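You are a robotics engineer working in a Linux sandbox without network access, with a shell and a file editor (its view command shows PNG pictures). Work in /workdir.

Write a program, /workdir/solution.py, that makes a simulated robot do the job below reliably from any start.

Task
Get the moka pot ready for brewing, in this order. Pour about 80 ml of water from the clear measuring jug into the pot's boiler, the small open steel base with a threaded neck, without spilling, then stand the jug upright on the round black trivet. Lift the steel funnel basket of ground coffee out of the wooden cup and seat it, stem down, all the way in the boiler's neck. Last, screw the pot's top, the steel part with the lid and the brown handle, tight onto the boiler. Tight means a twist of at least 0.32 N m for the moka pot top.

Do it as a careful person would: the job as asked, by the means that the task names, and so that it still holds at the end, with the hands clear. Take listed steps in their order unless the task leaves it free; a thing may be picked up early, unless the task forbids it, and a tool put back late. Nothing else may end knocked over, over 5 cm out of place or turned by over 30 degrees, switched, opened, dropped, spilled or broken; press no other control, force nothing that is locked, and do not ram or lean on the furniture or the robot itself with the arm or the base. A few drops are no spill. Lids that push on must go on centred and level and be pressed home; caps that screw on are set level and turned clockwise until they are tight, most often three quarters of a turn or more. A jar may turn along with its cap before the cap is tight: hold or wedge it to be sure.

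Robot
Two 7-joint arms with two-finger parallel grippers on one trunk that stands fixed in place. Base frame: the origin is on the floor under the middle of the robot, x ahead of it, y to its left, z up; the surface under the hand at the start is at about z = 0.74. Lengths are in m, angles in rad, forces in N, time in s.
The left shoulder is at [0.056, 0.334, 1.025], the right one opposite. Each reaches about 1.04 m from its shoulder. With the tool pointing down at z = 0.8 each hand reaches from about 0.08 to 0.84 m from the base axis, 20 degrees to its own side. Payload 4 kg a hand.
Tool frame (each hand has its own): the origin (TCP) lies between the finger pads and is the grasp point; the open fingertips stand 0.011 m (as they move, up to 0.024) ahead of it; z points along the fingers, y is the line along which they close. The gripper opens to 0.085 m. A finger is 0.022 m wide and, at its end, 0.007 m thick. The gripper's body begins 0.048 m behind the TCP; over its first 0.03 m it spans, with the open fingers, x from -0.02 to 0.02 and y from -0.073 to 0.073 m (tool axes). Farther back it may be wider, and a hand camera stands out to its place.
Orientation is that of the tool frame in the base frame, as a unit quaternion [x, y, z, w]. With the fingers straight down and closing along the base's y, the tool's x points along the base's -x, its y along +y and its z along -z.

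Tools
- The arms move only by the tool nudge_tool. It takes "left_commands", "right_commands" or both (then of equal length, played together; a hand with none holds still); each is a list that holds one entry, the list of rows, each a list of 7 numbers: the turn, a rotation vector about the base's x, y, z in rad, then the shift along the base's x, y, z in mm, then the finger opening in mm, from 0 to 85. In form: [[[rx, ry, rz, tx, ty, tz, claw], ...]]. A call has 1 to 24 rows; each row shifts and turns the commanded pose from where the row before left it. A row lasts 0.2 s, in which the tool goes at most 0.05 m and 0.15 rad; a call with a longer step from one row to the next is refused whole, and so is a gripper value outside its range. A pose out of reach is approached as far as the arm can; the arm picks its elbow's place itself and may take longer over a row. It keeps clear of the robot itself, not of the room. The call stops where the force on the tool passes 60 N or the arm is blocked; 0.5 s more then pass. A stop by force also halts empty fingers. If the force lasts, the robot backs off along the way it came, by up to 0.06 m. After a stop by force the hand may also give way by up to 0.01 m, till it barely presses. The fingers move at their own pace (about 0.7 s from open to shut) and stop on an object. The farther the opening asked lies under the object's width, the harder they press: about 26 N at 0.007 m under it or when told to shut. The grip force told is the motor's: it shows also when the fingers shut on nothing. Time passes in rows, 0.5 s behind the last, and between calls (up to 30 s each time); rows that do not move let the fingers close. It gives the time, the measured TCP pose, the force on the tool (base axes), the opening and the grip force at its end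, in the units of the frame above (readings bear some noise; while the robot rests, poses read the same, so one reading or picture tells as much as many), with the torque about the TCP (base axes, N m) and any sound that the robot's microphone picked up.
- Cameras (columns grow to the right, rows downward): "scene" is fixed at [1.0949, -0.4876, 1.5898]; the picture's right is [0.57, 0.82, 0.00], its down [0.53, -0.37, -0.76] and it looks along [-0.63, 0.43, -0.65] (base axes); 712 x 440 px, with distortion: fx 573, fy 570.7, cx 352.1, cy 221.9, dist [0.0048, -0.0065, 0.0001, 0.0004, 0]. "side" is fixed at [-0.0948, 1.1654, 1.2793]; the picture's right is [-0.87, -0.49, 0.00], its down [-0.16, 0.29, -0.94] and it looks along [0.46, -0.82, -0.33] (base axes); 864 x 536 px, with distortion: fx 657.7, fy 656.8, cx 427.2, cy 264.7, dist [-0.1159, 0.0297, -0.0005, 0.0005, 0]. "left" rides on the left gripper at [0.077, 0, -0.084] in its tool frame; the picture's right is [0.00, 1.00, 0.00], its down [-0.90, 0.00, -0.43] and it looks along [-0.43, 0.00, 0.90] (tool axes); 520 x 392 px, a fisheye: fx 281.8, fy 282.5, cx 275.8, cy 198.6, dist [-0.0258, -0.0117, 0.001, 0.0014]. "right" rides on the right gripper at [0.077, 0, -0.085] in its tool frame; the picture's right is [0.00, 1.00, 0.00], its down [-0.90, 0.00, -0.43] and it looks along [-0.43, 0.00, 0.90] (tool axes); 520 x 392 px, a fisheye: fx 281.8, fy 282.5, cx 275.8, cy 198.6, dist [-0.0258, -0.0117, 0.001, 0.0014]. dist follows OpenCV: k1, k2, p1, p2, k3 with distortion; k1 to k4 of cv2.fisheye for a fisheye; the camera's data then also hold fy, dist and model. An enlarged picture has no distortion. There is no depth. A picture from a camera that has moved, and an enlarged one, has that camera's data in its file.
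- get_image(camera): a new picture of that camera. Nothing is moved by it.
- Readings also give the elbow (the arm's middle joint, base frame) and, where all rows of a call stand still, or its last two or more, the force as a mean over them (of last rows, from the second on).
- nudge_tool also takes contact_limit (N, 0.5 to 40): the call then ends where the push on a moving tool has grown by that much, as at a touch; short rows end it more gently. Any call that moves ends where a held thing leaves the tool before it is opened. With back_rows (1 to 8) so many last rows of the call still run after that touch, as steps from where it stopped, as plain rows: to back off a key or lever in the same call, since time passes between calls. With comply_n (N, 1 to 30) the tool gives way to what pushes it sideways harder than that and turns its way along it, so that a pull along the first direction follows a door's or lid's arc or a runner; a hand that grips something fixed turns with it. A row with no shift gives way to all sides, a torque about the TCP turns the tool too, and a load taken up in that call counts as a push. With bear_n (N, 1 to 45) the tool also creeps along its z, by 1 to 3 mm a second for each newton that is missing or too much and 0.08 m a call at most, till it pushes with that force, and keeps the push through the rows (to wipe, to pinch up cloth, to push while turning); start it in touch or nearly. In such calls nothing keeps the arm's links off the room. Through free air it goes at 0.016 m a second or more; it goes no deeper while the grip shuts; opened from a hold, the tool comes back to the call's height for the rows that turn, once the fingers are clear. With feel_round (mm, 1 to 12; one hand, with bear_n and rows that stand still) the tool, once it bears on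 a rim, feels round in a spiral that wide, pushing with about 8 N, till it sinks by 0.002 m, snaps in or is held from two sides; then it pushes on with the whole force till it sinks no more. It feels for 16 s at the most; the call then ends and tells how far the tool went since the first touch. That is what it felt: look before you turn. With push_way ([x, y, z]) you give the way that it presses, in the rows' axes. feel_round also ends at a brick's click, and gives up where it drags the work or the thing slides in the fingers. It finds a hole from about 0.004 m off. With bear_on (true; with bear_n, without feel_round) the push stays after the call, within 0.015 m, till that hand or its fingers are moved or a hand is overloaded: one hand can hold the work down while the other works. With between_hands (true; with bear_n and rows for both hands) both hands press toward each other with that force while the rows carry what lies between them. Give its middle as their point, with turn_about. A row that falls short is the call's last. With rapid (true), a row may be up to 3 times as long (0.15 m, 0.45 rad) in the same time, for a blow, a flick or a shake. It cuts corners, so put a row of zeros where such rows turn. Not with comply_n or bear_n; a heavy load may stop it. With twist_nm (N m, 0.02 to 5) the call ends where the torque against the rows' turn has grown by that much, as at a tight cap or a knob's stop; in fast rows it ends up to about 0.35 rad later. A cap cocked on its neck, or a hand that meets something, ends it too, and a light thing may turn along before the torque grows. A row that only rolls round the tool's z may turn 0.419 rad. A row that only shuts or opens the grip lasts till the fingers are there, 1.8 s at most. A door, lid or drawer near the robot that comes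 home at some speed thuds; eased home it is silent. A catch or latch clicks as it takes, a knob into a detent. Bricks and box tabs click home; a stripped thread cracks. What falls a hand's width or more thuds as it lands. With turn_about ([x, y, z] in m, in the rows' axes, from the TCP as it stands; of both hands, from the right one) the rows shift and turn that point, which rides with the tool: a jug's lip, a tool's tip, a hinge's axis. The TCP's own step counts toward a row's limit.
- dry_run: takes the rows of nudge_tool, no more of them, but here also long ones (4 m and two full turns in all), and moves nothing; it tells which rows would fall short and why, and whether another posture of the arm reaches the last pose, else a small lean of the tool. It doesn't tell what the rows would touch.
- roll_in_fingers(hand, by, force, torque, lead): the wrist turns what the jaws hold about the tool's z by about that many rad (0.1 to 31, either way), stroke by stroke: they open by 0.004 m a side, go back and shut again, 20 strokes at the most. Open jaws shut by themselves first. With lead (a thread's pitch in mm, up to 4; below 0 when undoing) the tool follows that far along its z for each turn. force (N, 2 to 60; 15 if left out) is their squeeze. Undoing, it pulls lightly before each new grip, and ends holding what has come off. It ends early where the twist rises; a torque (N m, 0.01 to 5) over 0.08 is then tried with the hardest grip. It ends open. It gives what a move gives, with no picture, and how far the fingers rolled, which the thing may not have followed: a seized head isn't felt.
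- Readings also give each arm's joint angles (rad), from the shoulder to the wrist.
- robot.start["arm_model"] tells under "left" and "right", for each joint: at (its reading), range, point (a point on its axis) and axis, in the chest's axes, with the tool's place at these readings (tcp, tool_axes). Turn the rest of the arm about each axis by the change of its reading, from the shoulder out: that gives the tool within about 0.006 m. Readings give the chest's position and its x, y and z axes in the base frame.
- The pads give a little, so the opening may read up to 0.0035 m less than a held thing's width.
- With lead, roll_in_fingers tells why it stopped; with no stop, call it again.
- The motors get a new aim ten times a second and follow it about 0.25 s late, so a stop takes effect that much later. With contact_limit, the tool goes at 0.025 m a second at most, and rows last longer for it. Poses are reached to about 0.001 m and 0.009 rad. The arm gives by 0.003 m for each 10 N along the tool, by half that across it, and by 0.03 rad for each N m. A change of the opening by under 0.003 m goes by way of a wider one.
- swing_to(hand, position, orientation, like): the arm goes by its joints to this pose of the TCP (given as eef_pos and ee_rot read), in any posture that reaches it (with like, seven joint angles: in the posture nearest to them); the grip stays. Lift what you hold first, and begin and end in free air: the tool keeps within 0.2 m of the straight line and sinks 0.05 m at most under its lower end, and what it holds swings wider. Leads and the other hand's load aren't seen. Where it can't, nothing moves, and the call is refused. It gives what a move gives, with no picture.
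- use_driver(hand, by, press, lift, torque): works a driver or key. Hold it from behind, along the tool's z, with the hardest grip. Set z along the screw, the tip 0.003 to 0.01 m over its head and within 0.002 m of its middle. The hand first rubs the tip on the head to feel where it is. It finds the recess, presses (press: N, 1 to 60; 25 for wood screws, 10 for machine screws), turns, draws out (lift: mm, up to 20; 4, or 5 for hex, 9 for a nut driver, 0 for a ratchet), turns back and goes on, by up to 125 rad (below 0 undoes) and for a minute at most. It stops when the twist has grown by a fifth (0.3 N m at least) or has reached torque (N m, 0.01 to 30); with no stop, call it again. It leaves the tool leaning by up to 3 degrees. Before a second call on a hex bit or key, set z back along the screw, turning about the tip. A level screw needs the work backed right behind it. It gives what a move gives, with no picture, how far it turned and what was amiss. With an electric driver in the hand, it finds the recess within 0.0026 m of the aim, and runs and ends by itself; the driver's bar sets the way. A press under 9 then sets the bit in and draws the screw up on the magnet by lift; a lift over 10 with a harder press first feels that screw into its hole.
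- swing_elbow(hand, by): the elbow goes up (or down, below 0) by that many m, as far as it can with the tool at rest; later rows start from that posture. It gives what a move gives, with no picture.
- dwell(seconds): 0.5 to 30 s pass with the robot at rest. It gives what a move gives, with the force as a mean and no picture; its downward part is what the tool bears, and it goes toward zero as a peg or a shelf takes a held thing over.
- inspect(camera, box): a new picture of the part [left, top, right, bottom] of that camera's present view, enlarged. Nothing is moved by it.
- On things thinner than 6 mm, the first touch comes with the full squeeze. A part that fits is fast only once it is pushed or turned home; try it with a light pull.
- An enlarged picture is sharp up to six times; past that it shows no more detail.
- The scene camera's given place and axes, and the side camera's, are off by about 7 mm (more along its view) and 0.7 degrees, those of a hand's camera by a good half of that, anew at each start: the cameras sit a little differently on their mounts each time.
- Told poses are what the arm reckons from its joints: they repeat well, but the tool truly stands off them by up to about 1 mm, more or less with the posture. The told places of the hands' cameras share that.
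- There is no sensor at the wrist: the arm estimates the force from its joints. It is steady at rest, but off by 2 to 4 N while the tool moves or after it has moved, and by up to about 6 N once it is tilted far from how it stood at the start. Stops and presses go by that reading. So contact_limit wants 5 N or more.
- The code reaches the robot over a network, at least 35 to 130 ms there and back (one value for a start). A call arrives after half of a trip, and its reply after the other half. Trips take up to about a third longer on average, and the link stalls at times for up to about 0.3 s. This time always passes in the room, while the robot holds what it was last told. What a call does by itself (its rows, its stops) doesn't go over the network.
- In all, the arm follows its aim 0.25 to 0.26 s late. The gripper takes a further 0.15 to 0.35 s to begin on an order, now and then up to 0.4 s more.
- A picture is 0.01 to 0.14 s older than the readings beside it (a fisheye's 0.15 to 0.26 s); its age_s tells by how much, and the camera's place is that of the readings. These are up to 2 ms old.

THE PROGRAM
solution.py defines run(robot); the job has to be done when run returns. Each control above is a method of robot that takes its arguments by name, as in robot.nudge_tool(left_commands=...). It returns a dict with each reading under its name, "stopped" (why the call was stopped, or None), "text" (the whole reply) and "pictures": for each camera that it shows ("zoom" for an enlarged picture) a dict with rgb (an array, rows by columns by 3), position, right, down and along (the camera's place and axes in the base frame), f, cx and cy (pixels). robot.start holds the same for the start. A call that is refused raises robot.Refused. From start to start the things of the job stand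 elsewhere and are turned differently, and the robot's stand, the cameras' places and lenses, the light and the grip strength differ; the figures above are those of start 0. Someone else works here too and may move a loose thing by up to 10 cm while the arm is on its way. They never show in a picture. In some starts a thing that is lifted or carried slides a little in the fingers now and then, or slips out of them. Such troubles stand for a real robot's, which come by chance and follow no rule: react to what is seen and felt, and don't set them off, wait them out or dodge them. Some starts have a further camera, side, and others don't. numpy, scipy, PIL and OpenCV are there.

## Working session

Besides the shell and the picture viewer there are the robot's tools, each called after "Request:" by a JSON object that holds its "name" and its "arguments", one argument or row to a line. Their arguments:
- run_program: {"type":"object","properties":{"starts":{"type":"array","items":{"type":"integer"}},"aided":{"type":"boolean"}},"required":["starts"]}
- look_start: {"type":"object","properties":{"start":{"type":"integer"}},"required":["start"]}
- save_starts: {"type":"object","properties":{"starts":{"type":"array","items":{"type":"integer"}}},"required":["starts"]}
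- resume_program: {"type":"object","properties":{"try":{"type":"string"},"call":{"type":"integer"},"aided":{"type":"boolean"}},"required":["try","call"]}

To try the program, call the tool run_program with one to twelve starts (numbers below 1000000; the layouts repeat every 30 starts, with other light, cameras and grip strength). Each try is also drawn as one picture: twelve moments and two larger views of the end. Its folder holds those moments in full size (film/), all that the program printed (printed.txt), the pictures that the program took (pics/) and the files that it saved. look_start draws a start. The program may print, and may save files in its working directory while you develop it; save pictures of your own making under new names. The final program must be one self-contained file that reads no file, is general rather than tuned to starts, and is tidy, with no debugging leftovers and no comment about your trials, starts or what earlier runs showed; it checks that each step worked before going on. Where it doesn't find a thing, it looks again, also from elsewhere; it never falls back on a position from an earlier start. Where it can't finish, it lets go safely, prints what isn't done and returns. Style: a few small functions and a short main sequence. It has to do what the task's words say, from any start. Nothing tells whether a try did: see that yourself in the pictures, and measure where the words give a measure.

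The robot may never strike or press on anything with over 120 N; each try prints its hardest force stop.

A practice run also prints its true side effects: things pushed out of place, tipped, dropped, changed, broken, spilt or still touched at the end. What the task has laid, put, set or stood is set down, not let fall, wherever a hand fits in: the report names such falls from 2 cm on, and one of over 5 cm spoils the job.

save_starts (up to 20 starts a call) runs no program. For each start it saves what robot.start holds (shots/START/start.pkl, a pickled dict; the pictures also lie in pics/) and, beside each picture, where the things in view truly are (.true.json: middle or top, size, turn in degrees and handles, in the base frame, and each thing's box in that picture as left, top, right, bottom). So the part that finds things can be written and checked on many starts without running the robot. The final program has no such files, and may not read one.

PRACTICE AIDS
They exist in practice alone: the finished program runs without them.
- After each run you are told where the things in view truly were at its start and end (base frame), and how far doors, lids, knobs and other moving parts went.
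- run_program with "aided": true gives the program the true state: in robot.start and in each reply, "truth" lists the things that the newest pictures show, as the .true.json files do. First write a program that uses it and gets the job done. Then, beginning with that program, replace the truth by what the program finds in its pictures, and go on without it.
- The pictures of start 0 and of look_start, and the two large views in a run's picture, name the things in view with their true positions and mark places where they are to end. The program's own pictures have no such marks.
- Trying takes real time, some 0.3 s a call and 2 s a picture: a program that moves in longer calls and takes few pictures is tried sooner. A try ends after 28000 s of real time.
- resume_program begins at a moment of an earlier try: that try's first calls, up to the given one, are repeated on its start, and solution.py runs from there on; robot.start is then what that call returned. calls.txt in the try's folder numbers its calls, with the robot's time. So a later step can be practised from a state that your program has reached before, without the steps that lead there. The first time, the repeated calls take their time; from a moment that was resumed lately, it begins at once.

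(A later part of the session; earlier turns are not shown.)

```bash
cd /workdir; for s in 320 329; do echo == $s; cut -c1-210 runs/057_start$s/log.txt | grep -v "ml 0.0\|hand same" | head -90; done
```

```text
== 320
[2] fly r [] [ 0.29  -0.28   1.193] strain 0.71 [ 0.4 -0.4  0.   1.8  0.2  1.5 -0.4] [ 0.4 -0.4 -0.   1.8  0.1  1.5 -0.4] t 10.3
[4] confirm r boiler True [0.68] err [-2.5  0.6  0. ] 0 [ 0.412 -0.014]
[5] confirm r jug False [0.77, 0.91, 0.91] err [-1.2  3.4  0.2]  [ 0.396 -0.272]
[6] confirm r top True [0.71, 0.75] err [-6.4 -0.4 -0. ] 97 [ 0.574 -0.15 ]
[8] fly l [] [0.29  0.26  1.193] strain 0.72 [-0.6 -0.4  0.   1.8 -0.2  1.5  0.5] [-0.5 -0.4  0.   1.8 -0.2  1.5  0.5] t 23.7
[10] confirm l trivet True [0.86] err [1.  1.8 0. ] 0 [0.351 0.448]
[11] fly l [] [0.599 0.16  1.188] strain 0.55 [-0.4  0.2  0.   1.3 -0.2  1.1  0.5] [-0.5  0.2 -0.   1.3 -0.2  1.1  0.5] t 27.3
[13] confirm l funnel True [0.53, 0.84, 0.9] err [ 0.1 -0.2 -0. ] -1 [0.797 0.107]
[14] fly r [] [ 0.486 -0.2    1.191] strain 0.62 [ 0.4  0.   0.   1.5  0.2  1.3 -0.4] [ 0.4  0.  -0.   1.5  0.2  1.3 -0.4] t 30.4
[16] confirm r jug False [0.0, 0.02, 0.02] err [188.8 139.4   0.2]  [ 0.586 -0.136]
[17] fly r [] [ 0.247 -0.48   1.198] strain 0.8 [-0.9 -0.3  0.   1.6 -0.2  1.6  0.9] [-0.9 -0.3  0.   1.6 -0.2  1.6  0.9] t 35.9
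[19] confirm r jug True [0.74, 0.9, 0.9] err [ -1.5   5.  -11.1] 169 [ 0.396 -0.27 ]
[20] fly l [] [0.36 0.6  1.18] strain 0.77 [ 1.   0.1  0.   1.4  0.4  1.6 -1.3] [ 1.   0.1 -0.   1.4  0.4  1.6 -1.4] t 42.9
[21] fly r [] [ 0.36 -0.6   1.18] strain 0.77 [-1.   0.1  0.   1.4 -0.4  1.6  1.3] [-1.   0.1  0.1  1.4 -0.4  1.6  1.4] t 45.0
[23] fly l [] [0.354 0.039 0.964] strain 0.57 [-0.8  0.4  0.   1.7 -0.1  1.2 -1.6] [-0.8  0.4  0.1  1.7 -0.1  1.2 -1.6] t 51.5
[26] fly l [] [0.298 0.045 1.094] strain 0.55 [-0.9 -0.2  0.   2.  -0.   0.9 -1. ] [-0.9 -0.2  0.   2.  -0.   0.9 -1. ] t 55.4
[29] fly l [] [0.438 0.083 0.951] strain 0.34 [-0.5  0.2  0.   2.   0.2  0.6 -0.4] [-0.5  0.2  0.   2.   0.1  0.6 -0.4] t 59.3
[32] fly l [] [0.323 0.161 1.062] strain 0.48 [-0.7 -0.2  0.   2.  -0.2  1.   1.1] [-0.7 -0.2 -0.   2.1 -0.2  1.   1.1] t 65.4
[35] fly l [] [ 0.456 -0.037  0.975] strain 0.59 [-0.8  0.5  0.   1.5 -0.1  0.9  1.8] [-0.8  0.4 -0.   1.5 -0.1  0.9  1.8] t 69.5
[38] fly l [] [0.413 0.048 0.994] strain 0.45 [-0.5  0.3  0.   1.8  0.3  0.9  0.3] [-0.5  0.3  0.   1.8  0.3  0.9  0.3] t 75.9
[39] mount [ 0.5 -0.6  1.4] [-0.   -0.05 -0.25] 0.4
[40] confirm l boiler True [0.67, 0.59, 0.59] err [0.8 0.7 0. ] 0 [ 0.415 -0.014]
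[42] fly l [] [0.36 0.6  1.18] strain 0.77 [ 1.   0.1  0.   1.4  0.4  1.6 -1.3] [ 1.   0.1 -0.   1.4  0.4  1.6 -1.4] t 84.0
[42] ==== step True clock 84.0 wall 101
[44] fly r [] [ 0.361 -0.065  0.966] strain 0.58 [ 0.7  0.4  0.   1.7 -0.1  1.2 -1.6] [ 0.7  0.4 -0.   1.7 -0.1  1.2 -1.6] t 94.5
[47] fly r [] [ 0.356 -0.124  1.096] strain 0.45 [ 0.5 -0.2  0.   2.  -0.1  0.9 -0.9] [ 0.5 -0.2 -0.   2.  -0.1  0.9 -0.9] t 98.7
[50] fly r [] [ 0.367 -0.03   0.975] strain 0.4 [ 0.4  0.2  0.   2.  -0.7  0.8  0.7] [ 0.4  0.2 -0.1  2.  -0.7  0.8  0.6] t 105.2
[53] fly r [] [ 0.234 -0.094  1.061] strain 0.49 [ 0.8 -0.3  0.   2.1 -0.2  1.   1.1] [ 0.8 -0.3 -0.   2.1 -0.2  1.   1.1] t 108.6
[56] fly r [] [0.44  0.024 0.976] strain 0.61 [ 0.7  0.4  0.   1.6 -0.1  0.9  1.9] [ 0.7  0.4 -0.   1.6 -0.1  0.9  1.9] t 112.8
[59] fly r [] [ 0.378 -0.041  0.998] strain 0.44 [ 0.7  0.2  0.   1.9 -0.   0.8  0.7] [ 0.7  0.2  0.   1.9 -0.   0.8  0.8] t 118.0
[60] mount [ 0.7 -0.8 -6.6] [ 0.22  0.45 -0.3 ] 0.3
[61] confirm r boiler True [0.79, 0.79, 0.8] err [0.6 0.5 0. ] 0 [ 0.415 -0.015]
[63] fly r [] [ 0.36 -0.6   1.18] strain 0.77 [-1.   0.1  0.   1.4 -0.4  1.6  1.3] [-1.   0.1  0.   1.4 -0.4  1.6  1.4] t 125.2
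[63] ==== step True clock 125.2 wall 145
[64] fly r [] [ 0.371 -0.266  1.036] strain 0.91 [ 0.2  0.1  0.   1.8 -0.   1.3  2.8] [ 0.2  0.1  0.   1.8 -0.   1.3  2.8] t 130.4
[65] confirm r jug True [0.8, 0.91, 0.91] err [ 1.6 -0.4 -2.4] 170 [ 0.399 -0.276]
[67] fly r [] [ 0.487 -0.291  0.922] strain 0.89 [0.2 0.3 0.  2.  0.1 0.6 2.7] [0.2 0.3 0.  2.  0.1 0.6 2.7] t 134.6
[74] SWING REFUSED
[77] fly r [] [ 0.339 -0.387  0.977] strain 0.81 [-0.9  0.5  0.   2.   2.5 -1.5 -0.4] [ 1.4 -1.   1.8  2.  -0.   1.2  1.8] t 160.2
[78] confirm r jug True [0.69, 0.82, 0.82] err [ 0.5  2.4 -0.8] -8 [ 0.402 -0.271]
[85] fly l [] [0.475 0.115 0.931] strain 0.82 [ 0.1  0.9  0.   1.5  0.9  1.5 -2.5] [ 0.1  0.9  0.1  1.5  0.9  1.5 -2.5] t 178.4
[86] confirm l boiler True [0.68] err [0.5 1.4 0. ] 0 [ 0.415 -0.014]
[89] carry r [0.968 0.   ] [ 0.238 -0.1    0.969] strain 0.76 [-0.1  0.9  0.   2.3  2.2 -1.5 -0.4] [ 2.7 -0.9  2.9  2.3 -0.8  1.3  2.6] t 185.8
[90] confirm l boiler True [0.67] err [0.  1.2 0. ] 0 [ 0.414 -0.014]
[93] jug in hand NEW 1 0.61 w 0.0096 turn [-3.7  3.4 -0.2] [-0.  -5.5 -0.6] tilt 51.6 true 50 lip err [-5.1 -3.7 -6.1] used [-5.1 -3.7 -6.1]
[99] jug in hand NEW 1 0.46 w 0.0096 turn [-1.   2.6 -0.3] [ 0.2 -2.5  2.7] tilt 55.4 true 54 lip err [-0.7 -3.9 -2.9] used [-0.7 -3.9 -2.9]
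[103] jug in hand NEW 1 0.4 w 0.0096 turn [ 2.3  2.5 -0.3] [0.4 1.3 7.2] tilt 56.9 true 56 lip err [1.1 1.7 1.5] used [1.1 1.7 1.5]
[117]   ml 17.3 0.71 t 203.1
[119]   ml 30.9 0.68 t 204.6
[121]   ml 37.2 0.66 t 205.9
[123]   ml 40.9 0.66 t 207.2
[125]   ml 46.3 0.66 t 208.5
[127]   ml 54.5 0.67 t 209.8
[129]   ml 52.7 0.65 t 211.1
[131] jug in hand NEW 1 0.44 w 0.0096 turn [-0.6  2.2 -0.3] [ 0.2 -1.9  2.2] tilt 63.2 true 63 lip err [-3.2  3.8 -0.3] used [-3.2  3.8 -0.3]
[133]   ml 58.1 0.62 t 213.6
[135]   ml 60.8 0.6 t 214.9
[138]   ml 65.4 0.58 t 216.2
[140]   ml 72.6 0.56 t 217.8
[143]   ml 75.4 0.7 t 222.2
[143] PRINT The boiler holds about 75 ml of water.
[143] ==== step True clock 222.2 wall 803
[145] fly l [] [0.36 0.6  1.18] strain 0.77 [ 1.   0.1  0.   1.4  0.4  1.6 -1.3] [ 1.   0.1 -0.   1.4  0.4  1.6 -1.4] t 227.7
[146] PRINT Setback: the right hand does not get where it should (the way is out of reach) None
[149] fly l [] [0.36 0.6  1.18] strain 0.77 [ 1.   0.1  0.   1.4  0.4  1.6 -1.3] [ 1.   0.1 -0.   1.4  0.4  1.6 -1.4] t 230.8
[150] PRINT Setback: the right hand does not get where it should (the way is out of reach) None
[153] fly l [] [0.36 0.6  1.18] strain 0.77 [ 1.   0.1  0.   1.4  0.4  1.6 -1.3] [ 1.   0.1 -0.   1.4  0.4  1.6 -1.4] t 233.9
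[155] PRINT Setback: the right hand does not get where it should (out of reach) None
[158] fly l [] [0.36 0.6  1.18] strain 0.77 [ 1.   0.1  0.   1.4  0.4  1.6 -1.3] [ 1.   0.1 -0.   1.4  0.4  1.6 -1.4] t 241.7
[159] PRINT Setback: the right hand does not get where it should (the way is out of reach) None
[162] fly l [] [0.36 0.6  1.18] strain 0.77 [ 1.   0.1  0.   1.4  0.4  1.6 -1.3] [ 1.   0.1 -0.   1.4  0.4  1.6 -1.4] t 244.9
[163] PRINT Setback: the right hand does not get where it should (the way is out of reach) None
[166] fly l [] [0.36 0.6  1.18] strain 0.77 [ 1.   0.1  0.   1.4  0.4  1.6 -1.3] [ 1.   0.1 -0.   1.4  0.4  1.6 -1.4] t 248.1
[168] PRINT Setback: the right hand does not get where it should (out of reach) None
[171] fly l [] [0.36 0.6  1.18] strain 0.77 [ 1.   0.1  0.   1.4  0.4  1.6 -1.3] [ 1.   0.1 -0.   1.4  0.4  1.6 -1.4] t 253.9
[172] PRINT Setback: the right hand does not get where it should (the way is out of reach) None
[175] fly l [] [0.36 0.6  1.18] strain 0.77 [ 1.   0.1  0.   1.4  0.4  1.6 -1.3] [ 1.   0.1 -0.   1.4  0.4  1.6 -1.4] t 257.3
[177] PRINT Setback: the right hand does not get where it should (out of reach) None
[177] ==== step False clock 260.2 wall 865
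[180] fly l [] [0.36 0.6  1.18] strain 0.77 [ 1.   0.1  0.   1.4  0.4  1.6 -1.3] [ 1.   0.1 -0.   1.4  0.4  1.6 -1.4] t 262.9
[183] carry r [0.967 0.   ] [0.295 0.242 0.967] strain 0.72 [ 0.7  1.   0.   1.9  1.1 -1.5 -0.6] [ 3.1 -1.7  1.7  2.  -1.7  0.1  3. ] t 267.5
[186]   ! STOPPED right nudge_tool stopped in row 22 (right hand): touch
[189] MOVED measuring jug [0.334, 0.258, 0.815] -158.0 [0.317, 0.196, 0.868] -151.0 35
[190] MOVED measuring jug [0.317, 0.196, 0.868] -151.0 [0.316, 0.197, 1.077] -151.0 35
[190] SWING REFUSED
[192] MOVED measuring jug [0.316, 0.197, 1.077] -151.0 [0.445, -0.353, 0.788] -26.0 86
[192]   > ['heard: thud']
[194] fly r [] [ 0.36 -0.6   1.18] strain 0.77 [-1.   0.1  0.   1.4 -0.4  1.6  1.3] [ 1.2 -0.2  2.1  1.4 -0.2  1.5  1.2] t 294.4
[194] PRINT Not done: standing the jug on the trivet, seating the funnel in the boiler, screwing the top on
[194] spent {'nudge_tool': array([ 81.    , 439.3081]), 'swing_to': array([ 32.    , 101.0341]), 'get_image': array([ 5.   , 11.068]), 'inspect': array([ 54.   , 210.785]), 'dry_run': array([10.    ,  7.3439]),
== 329
[2] fly r [] [ 0.29  -0.28   1.193] strain 0.71 [ 0.4 -0.4  0.   1.8  0.2  1.5 -0.4] [ 0.4 -0.4 -0.   1.8  0.1  1.5 -0.4] t 10.1
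[4] confirm r boiler False [0.34] err [-106. -368.    0.]  [ 0.264 -0.172]
[5] confirm r boiler False [0.23] err [ 226. -628.    0.]  [ 0.596 -0.432]
[6] confirm r boiler False [0.24] err [ -2. -76.   0.]  [0.368 0.12 ]
[7] confirm r jug True [0.78, 0.91, 0.91] err [ 3.2  1.  -9.2] -158 [ 0.423 -0.228]
[8] confirm r top True [0.74, 0.69] err [-1.6 -2.1 -0. ] 97 [ 0.628 -0.102]
[10] fly l [] [0.29  0.26  1.193] strain 0.72 [-0.6 -0.4  0.   1.8 -0.2  1.5  0.5] [-0.5 -0.4  0.   1.8 -0.2  1.5  0.5] t 23.0
[12] confirm l boiler True [0.75] err [-2.9 -2.5  0. ] 0 [0.367 0.194]
[13] confirm l trivet True [0.76] err [-3.  -5.8  0. ] 0 [0.524 0.503]
[14] fly l [] [0.599 0.16  1.188] strain 0.55 [-0.4  0.2  0.   1.3 -0.2  1.1  0.5] [-0.5  0.2 -0.   1.3 -0.2  1.1  0.5] t 26.8
[16] confirm l funnel True [0.47, 0.81, 0.88] err [-3.8 -3.  -0. ] -1 [0.843 0.154]
[17] fly l [] [0.36 0.6  1.18] strain 0.77 [ 1.   0.1  0.   1.4  0.4  1.6 -1.3] [ 1.   0.1 -0.   1.4  0.4  1.6 -1.4] t 33.6
[18] fly r [] [ 0.36 -0.6   1.18] strain 0.77 [-1.   0.1  0.   1.4 -0.4  1.6  1.3] [-1.   0.1  0.   1.4 -0.4  1.6  1.4] t 39.5
[20] fly l [] [0.322 0.216 0.975] strain 0.62 [-0.4  0.2  0.   1.9 -0.   1.3 -1.7] [-0.4  0.2  0.   1.9 -0.   1.3 -1.7] t 45.0
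[23] fly l [] [0.268 0.162 1.104] strain 0.61 [-0.9 -0.3  0.   2.  -0.2  1.2 -0.5] [-0.9 -0.3  0.   2.  -0.2  1.2 -0.6] t 50.2
[26] fly l [] [0.397 0.333 0.912] strain 0.47 [ 0.4  0.3  0.   2.   0.5  1.  -1.1] [ 0.4  0.3  0.   2.1  0.5  1.  -1.1] t 55.8
[29] fly l [] [0.287 0.317 1.093] strain 0.66 [-0.2 -0.3  0.   2.  -0.1  1.4  0.8] [-0.2 -0.3 -0.   2.  -0.1  1.4  0.8] t 63.1
[32] fly l [] [0.44  0.19  0.967] strain 0.53 [-0.3  0.3  0.   1.8  0.1  0.9  1.6] [-0.3  0.2 -0.   1.9  0.1  0.9  1.6] t 67.5
[35] fly l [] [0.342 0.207 1.001] strain 0.49 [-0.5 -0.1  0.   2.1 -0.   0.9  0.8] [-0.3 -0.1  0.1  2.1 -0.   0.9  0.7] t 72.1
[36] mount [-0.4 -1.7 -3.4] [ 0.11 -0.28  0.05] 0.2
[37] confirm l boiler True [0.76, 0.69, 0.59] err [ 0.  -0.4  0. ] 0 [0.37  0.196]
[39] fly l [] [0.36 0.6  1.18] strain 0.77 [ 1.   0.1  0.   1.4  0.4  1.6 -1.3] [ 1.   0.1 -0.1  1.4  0.4  1.6 -1.4] t 81.1
[39] ==== step True clock 81.1 wall 94
[41] fly r [] [0.32  0.116 0.956] strain 0.61 [ 1.   0.5  0.   1.4 -0.1  1.1 -1.7] [ 1.   0.5 -0.   1.4 -0.1  1.1 -1.7] t 91.8
[44] fly r [] [0.401 0.103 1.106] strain 0.64 [ 0.8  0.4  0.   1.2 -0.2  1.3 -0.9] [ 0.8  0.4 -0.   1.2 -0.1  1.3 -0.9] t 96.3
[47] fly r [] [0.316 0.15  0.968] strain 0.5 [ 0.8  0.4  0.   1.8 -0.8  0.7  0.7] [ 0.8  0.4 -0.1  1.8 -0.7  0.7  0.7] t 102.8
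[50] fly r [] [0.236 0.041 1.056] strain 0.55 [ 0.9  0.   0.   1.9 -0.4  0.9  1.4] [ 0.8  0.  -0.1  1.9 -0.4  0.9  1.4] t 107.2
[52] fly r [] [0.399 0.211 0.979] strain 0.7 [ 0.9  0.6  0.   1.2 -0.4  1.   2.1] [ 0.8  0.6 -0.1  1.3 -0.3  1.   2.1] t 110.2
[54] fly r [] [0.379 0.101 0.98 ] strain 0.49 [ 0.7  0.4  0.   1.7 -0.7  0.8  1.5] [ 0.7  0.4  0.   1.7 -0.7  0.8  1.5] t 113.1
[55] mount [-0.5  3.5 -3.4] [ 0.22  0.2  -0.15] 0.8
[56] confirm r boiler True [0.83, 0.8, 0.73] err [-0.4 -0.   0. ] 0 [0.37  0.196]
[58] fly r [] [ 0.36 -0.6   1.18] strain 0.77 [-1.   0.1  0.   1.4 -0.4  1.6  1.3] [-1.   0.1  0.   1.4 -0.4  1.6  1.4] t 120.6
[58] ==== step True clock 120.6 wall 136
[59] fly r [] [ 0.42  -0.229  1.04 ] strain 0.47 [ 0.3  0.   0.   1.9 -0.   1.   0.2] [-0.1  0.  -0.4  1.9 -0.   1.   0.2] t 125.0
[60] confirm r jug True [0.74, 0.92, 0.92] err [-0.  -0.1 -1.3] -158 [ 0.42  -0.229]
[62] fly r [] [ 0.502 -0.195  0.924] strain 0.31 [ 0.3  0.3  0.   1.9 -0.   0.6  0.1] [ 0.   0.4 -0.3  1.9  0.2  0.6 -0. ] t 128.9
[71] fly r [] [ 0.391 -0.327  0.978] strain 0.72 [-0.8  0.5  0.   2.2  2.2 -1.3 -0.5] [-0.8  0.5  0.   2.2  2.2 -1.3 -0.5] t 159.4
[72] confirm r jug True [0.62, 0.78, 0.78] err [ 0.5  0.3 -0.9] -21 [ 0.469 -0.23 ]
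[78] fly l [] [0.441 0.32  0.931] strain 0.89 [ 0.4  0.9  0.   1.4  0.6  1.8 -2.7] [ 0.5  0.9  0.1  1.4  0.5  1.8 -2.6] t 177.2
[79] confirm l boiler True [0.65] err [0.4 0.2 0. ] 0 [0.37  0.196]
[82] carry r [ 0.968 -0.12 ] [0.203 0.095 0.969] strain 0.77 [ 0.5  0.9  0.   2.2  1.6 -1.6 -0.5] [ 0.4  0.9 -0.1  2.2  1.6 -1.5 -0.4] t 184.5
[83] confirm l boiler True [0.65] err [ 0.4 -0.1  0. ] 0 [0.37  0.196]
[86] jug in hand NEW 1 0.69 w 0.01 turn [-1.2  1.7 -0. ] [-0.  -2.7 -4.3] tilt 50.4 true 51 lip err [-4.3  0.5 -1.8] used [-4.3  0.5 -1.8]
[105]   ml 12.7 0.6 t 197.8
[107]   ml 21.8 0.57 t 199.4
[109]   ml 26.3 0.6 t 200.8
[111]   ml 32.7 0.57 t 202.1
[113]   ml 36.3 0.59 t 203.4
[115]   ml 33.6 0.58 t 204.7
[118]   ml 41.8 0.55 t 205.9
[120]   ml 51.8 0.56 t 207.5
[122]   ml 54.5 0.56 t 208.8
[125]   ml 63.6 0.51 t 210.3
[127]   ml 71.7 0.55 t 211.9
[129]   ml 76.3 0.55 t 213.2
[132]   ml 80.8 0.67 t 218.0
[132] PRINT The boiler holds about 81 ml of water.
[132] ==== step True clock 218.0 wall 765
[134] fly l [] [0.36 0.6  1.18] strain 0.77 [ 1.   0.1  0.   1.4  0.4  1.6 -1.3] [ 1.   0.1 -0.1  1.4  0.4  1.6 -1.4] t 223.7
[136] carry r [0.972 0.12 ] [0.382 0.441 0.983] strain 0.67 [ 1.1  1.   0.   1.5  0.2 -1.  -0.5] [ 0.9  1.1 -0.3  1.5  0.3 -1.  -0.3] t 228.9
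[137] confirm l trivet True [0.86] err [2.1 0.2 0. ] 0 [0.529 0.509]
[139] carry r [0.983 0.   ] [0.498 0.526 0.987] strain 0.72 [ 1.1  1.2  0.   0.9 -0.1 -0.6 -0.3] [ 1.   1.3 -0.2  0.9 -0.1 -0.7 -0.1] t 233.0
[143]   ! STOPPED right nudge_tool stopped in row 17 (right hand): the arm was blocked
[143] PRINT Setback: the jug does not come to stand None
[146] fly l [] [0.36 0.6  1.18] strain 0.77 [ 1.   0.1  0.   1.4  0.4  1.6 -1.3] [ 1.   0.1 -0.1  1.4  0.4  1.6 -1.4] t 252.4
[149] carry r [ 0.991 -0.12 ] [0.203 0.097 0.973] strain 0.78 [ 0.5  0.9  0.   2.2  1.6 -1.6 -0.4] [ 0.3  0.9 -0.2  2.2  1.6 -1.4 -0.4] t 261.0
[151] carry r [0.975 0.12 ] [0.385 0.445 0.984] strain 0.66 [ 1.1  1.   0.   1.5  0.2 -1.  -0.5] [ 0.9  1.1 -0.4  1.5  0.3 -0.9 -0.2] t 266.5
[152] confirm l trivet True [0.85] err [ 2.1 -0.4  0. ] 0 [0.529 0.509]
[154] carry r [0.984 0.   ] [0.498 0.525 0.987] strain 0.71 [ 1.1  1.2  0.   0.9 -0.1 -0.6 -0.3] [ 1.   1.3 -0.3  1.  -0.1 -0.7 -0.1] t 269.4
[158] PRINT Setback: the jug does not come to stand None
[161] fly l [] [0.36 0.6  1.18] strain 0.77 [ 1.   0.1  0.   1.4  0.4  1.6 -1.3] [ 1.   0.1 -0.1  1.4  0.4  1.6 -1.4] t 288.3
[165] carry r [ 0.984 -0.12 ] [0.203 0.097 0.973] strain 0.78 [ 0.5  0.9  0.   2.2  1.6 -1.6 -0.4] [ 0.3  1.  -0.3  2.2  1.6 -1.4 -0.4] t 297.7
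[167] carry r [0.973 0.12 ] [0.386 0.445 0.983] strain 0.66 [ 1.1  1.   0.   1.5  0.2 -1.  -0.5] [ 0.8  1.1 -0.4  1.5  0.3 -0.9 -0.2] t 303.1
[168] confirm l trivet True [0.86] err [ 2.1 -0.1  0. ] 0 [0.529 0.509]
[170] carry r [0.984 0.   ] [0.498 0.525 0.987] strain 0.71 [ 1.1  1.2  0.   0.9 -0.1 -0.6 -0.3] [ 1.   1.3 -0.3  1.  -0.1 -0.7 -0. ] t 306.8
[174] PRINT Setback: the jug does not come to stand None
[177] fly l [] [0.36 0.6  1.18] strain 0.77 [ 1.   0.1  0.   1.4  0.4  1.6 -1.3] [ 1.   0.1 -0.1  1.4  0.4  1.6 -1.4] t 325.1
[181] carry r [ 0.966 -0.12 ] [0.203 0.097 0.973] strain 0.78 [ 0.5  0.9  0.   2.2  1.6 -1.6 -0.4] [ 0.2  1.  -0.3  2.2  1.6 -1.3 -0.4] t 334.1
[184] carry r [0.973 0.12 ] [0.385 0.445 0.983] strain 0.66 [ 1.1  1.   0.   1.5  0.2 -1.  -0.5] [ 1.   1.  -0.2  1.5  0.3 -1.  -0.4] t 341.5
[185] confirm l trivet True [0.86] err [2.3 0.2 0. ] 0 [0.529 0.509]
[187] carry r [0.983 0.   ] [0.498 0.526 0.987] strain 0.72 [ 1.1  1.2  0.   0.9 -0.1 -0.6 -0.3] [ 1.1  1.2 -0.1  1.  -0.1 -0.7 -0.2] t 344.4
[191]   ! STOPPED right nudge_tool stopped in row 17 (right hand): the arm was blocked
[191] PRINT Setback: the jug does not come to stand None
[194] fly l [] [0.36 0.6  1.18] strain 0.77 [ 1.   0.1  0.   1.4  0.4  1.6 -1.3] [ 1.   0.1 -0.1  1.4  0.4  1.6 -1.4] t 363.9
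[197] carry r [ 0.988 -0.12 ] [0.203 0.097 0.973] strain 0.78 [ 0.5  0.9  0.   2.2  1.6 -1.6 -0.4] [ 0.4  0.9 -0.1  2.2  1.6 -1.5 -0.4] t 372.1
[199] carry r [0.974 0.12 ] [0.385 0.445 0.984] strain 0.66 [ 1.1  1.   0.   1.5  0.2 -1.  -0.5] [ 0.9  1.1 -0.3  1.5  0.3 -1.  -0.3] t 377.4
[200] confirm l trivet True [0.86] err [2.  0.7 0. ] 0 [0.529 0.51 ]
[202] carry r [0.983 0.   ] [0.498 0.526 0.987] strain 0.72 [ 1.1  1.2  0.   0.9 -0.1 -0.6 -0.3] [ 1.1  1.2 -0.2  1.  -0.1 -0.7 -0.2] t 380.2
[206]   ! STOPPED right nudge_tool stopped in row 17 (right hand): the arm was blocked
[206] PRINT Setback: the jug does not come to stand None
```

```bash
cd /workdir; sed -n 70,80p runs/057_start320/calls.txt | cut -c1-600; echo; sed -n 138,146p runs/057_start329/calls.txt | cut -c1-400; cat dev/resume_head.py; ls runs/057_start329; grep -l "SWING REFUSED" runs/05[0-7]*/log.txt
```

```text
70 144.7 s nudge_tool
71 147.3 s nudge_tool
72 148.6 s nudge_tool
73 150.4 s nudge_tool
74 151.8 s nudge_tool
75 152.1 s dry_run
76 157.1 s nudge_tool
77 160.2 s swing_elbow
78 160.3 s inspect
79 163.4 s nudge_tool
80 166.5 s nudge_tool

138 229.4 s dry_run
139 233.0 s nudge_tool
140 239.9 s nudge_tool
141 242.2 s nudge_tool
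142 245.0 s nudge_tool
143 249.6 s nudge_tool
144 250.4 s nudge_tool
145 251.4 s nudge_tool
146 252.4 s swing_to
def resumed(robot, funnel, mount=None):
    robot.start['pictures'] = {s: robot.get_image(camera=s)['pictures'][s] for s in ('left', 'right')}
    b = Bench(robot); b.lost = set(); f = np.array([*funnel, 0.828])
    b.places = {'boiler': Pose([0.32, 0.1, 0.8015]), 'funnel': Pose(f), 'top': Pose(at_height(f - [0.217, 0.257, 0], 0.832), tipped(deg(90))), 'jar': Pose(at_height(f + [-0.016, 0.101, 0], 0.871))}
    if mount: b.right.mount = Pose(np.array(mount[0]) / 1000, spin(np.radians(mount[1])))
    b.right.wrist_flipped = True
    return b
def show(tag=''):
    arm = LAST['bench'].right; arm.look()
    f, c = LAST['coffee funnel basket'], LAST.get('wooden grounds cup', {})
    builtins.print(tag, 'funnel', f['centre'], f['tilt'], f['yaw'], 'cup', c.get('centre'), c.get('yaw'), 'w', arm.width, 'F', arm.force.round(0))
calls.txt
data.pkl
film
film.png
log.txt
pics
printed.txt
solution.py
runs/057_start320/log.txt
runs/057_start329/log.txt
```

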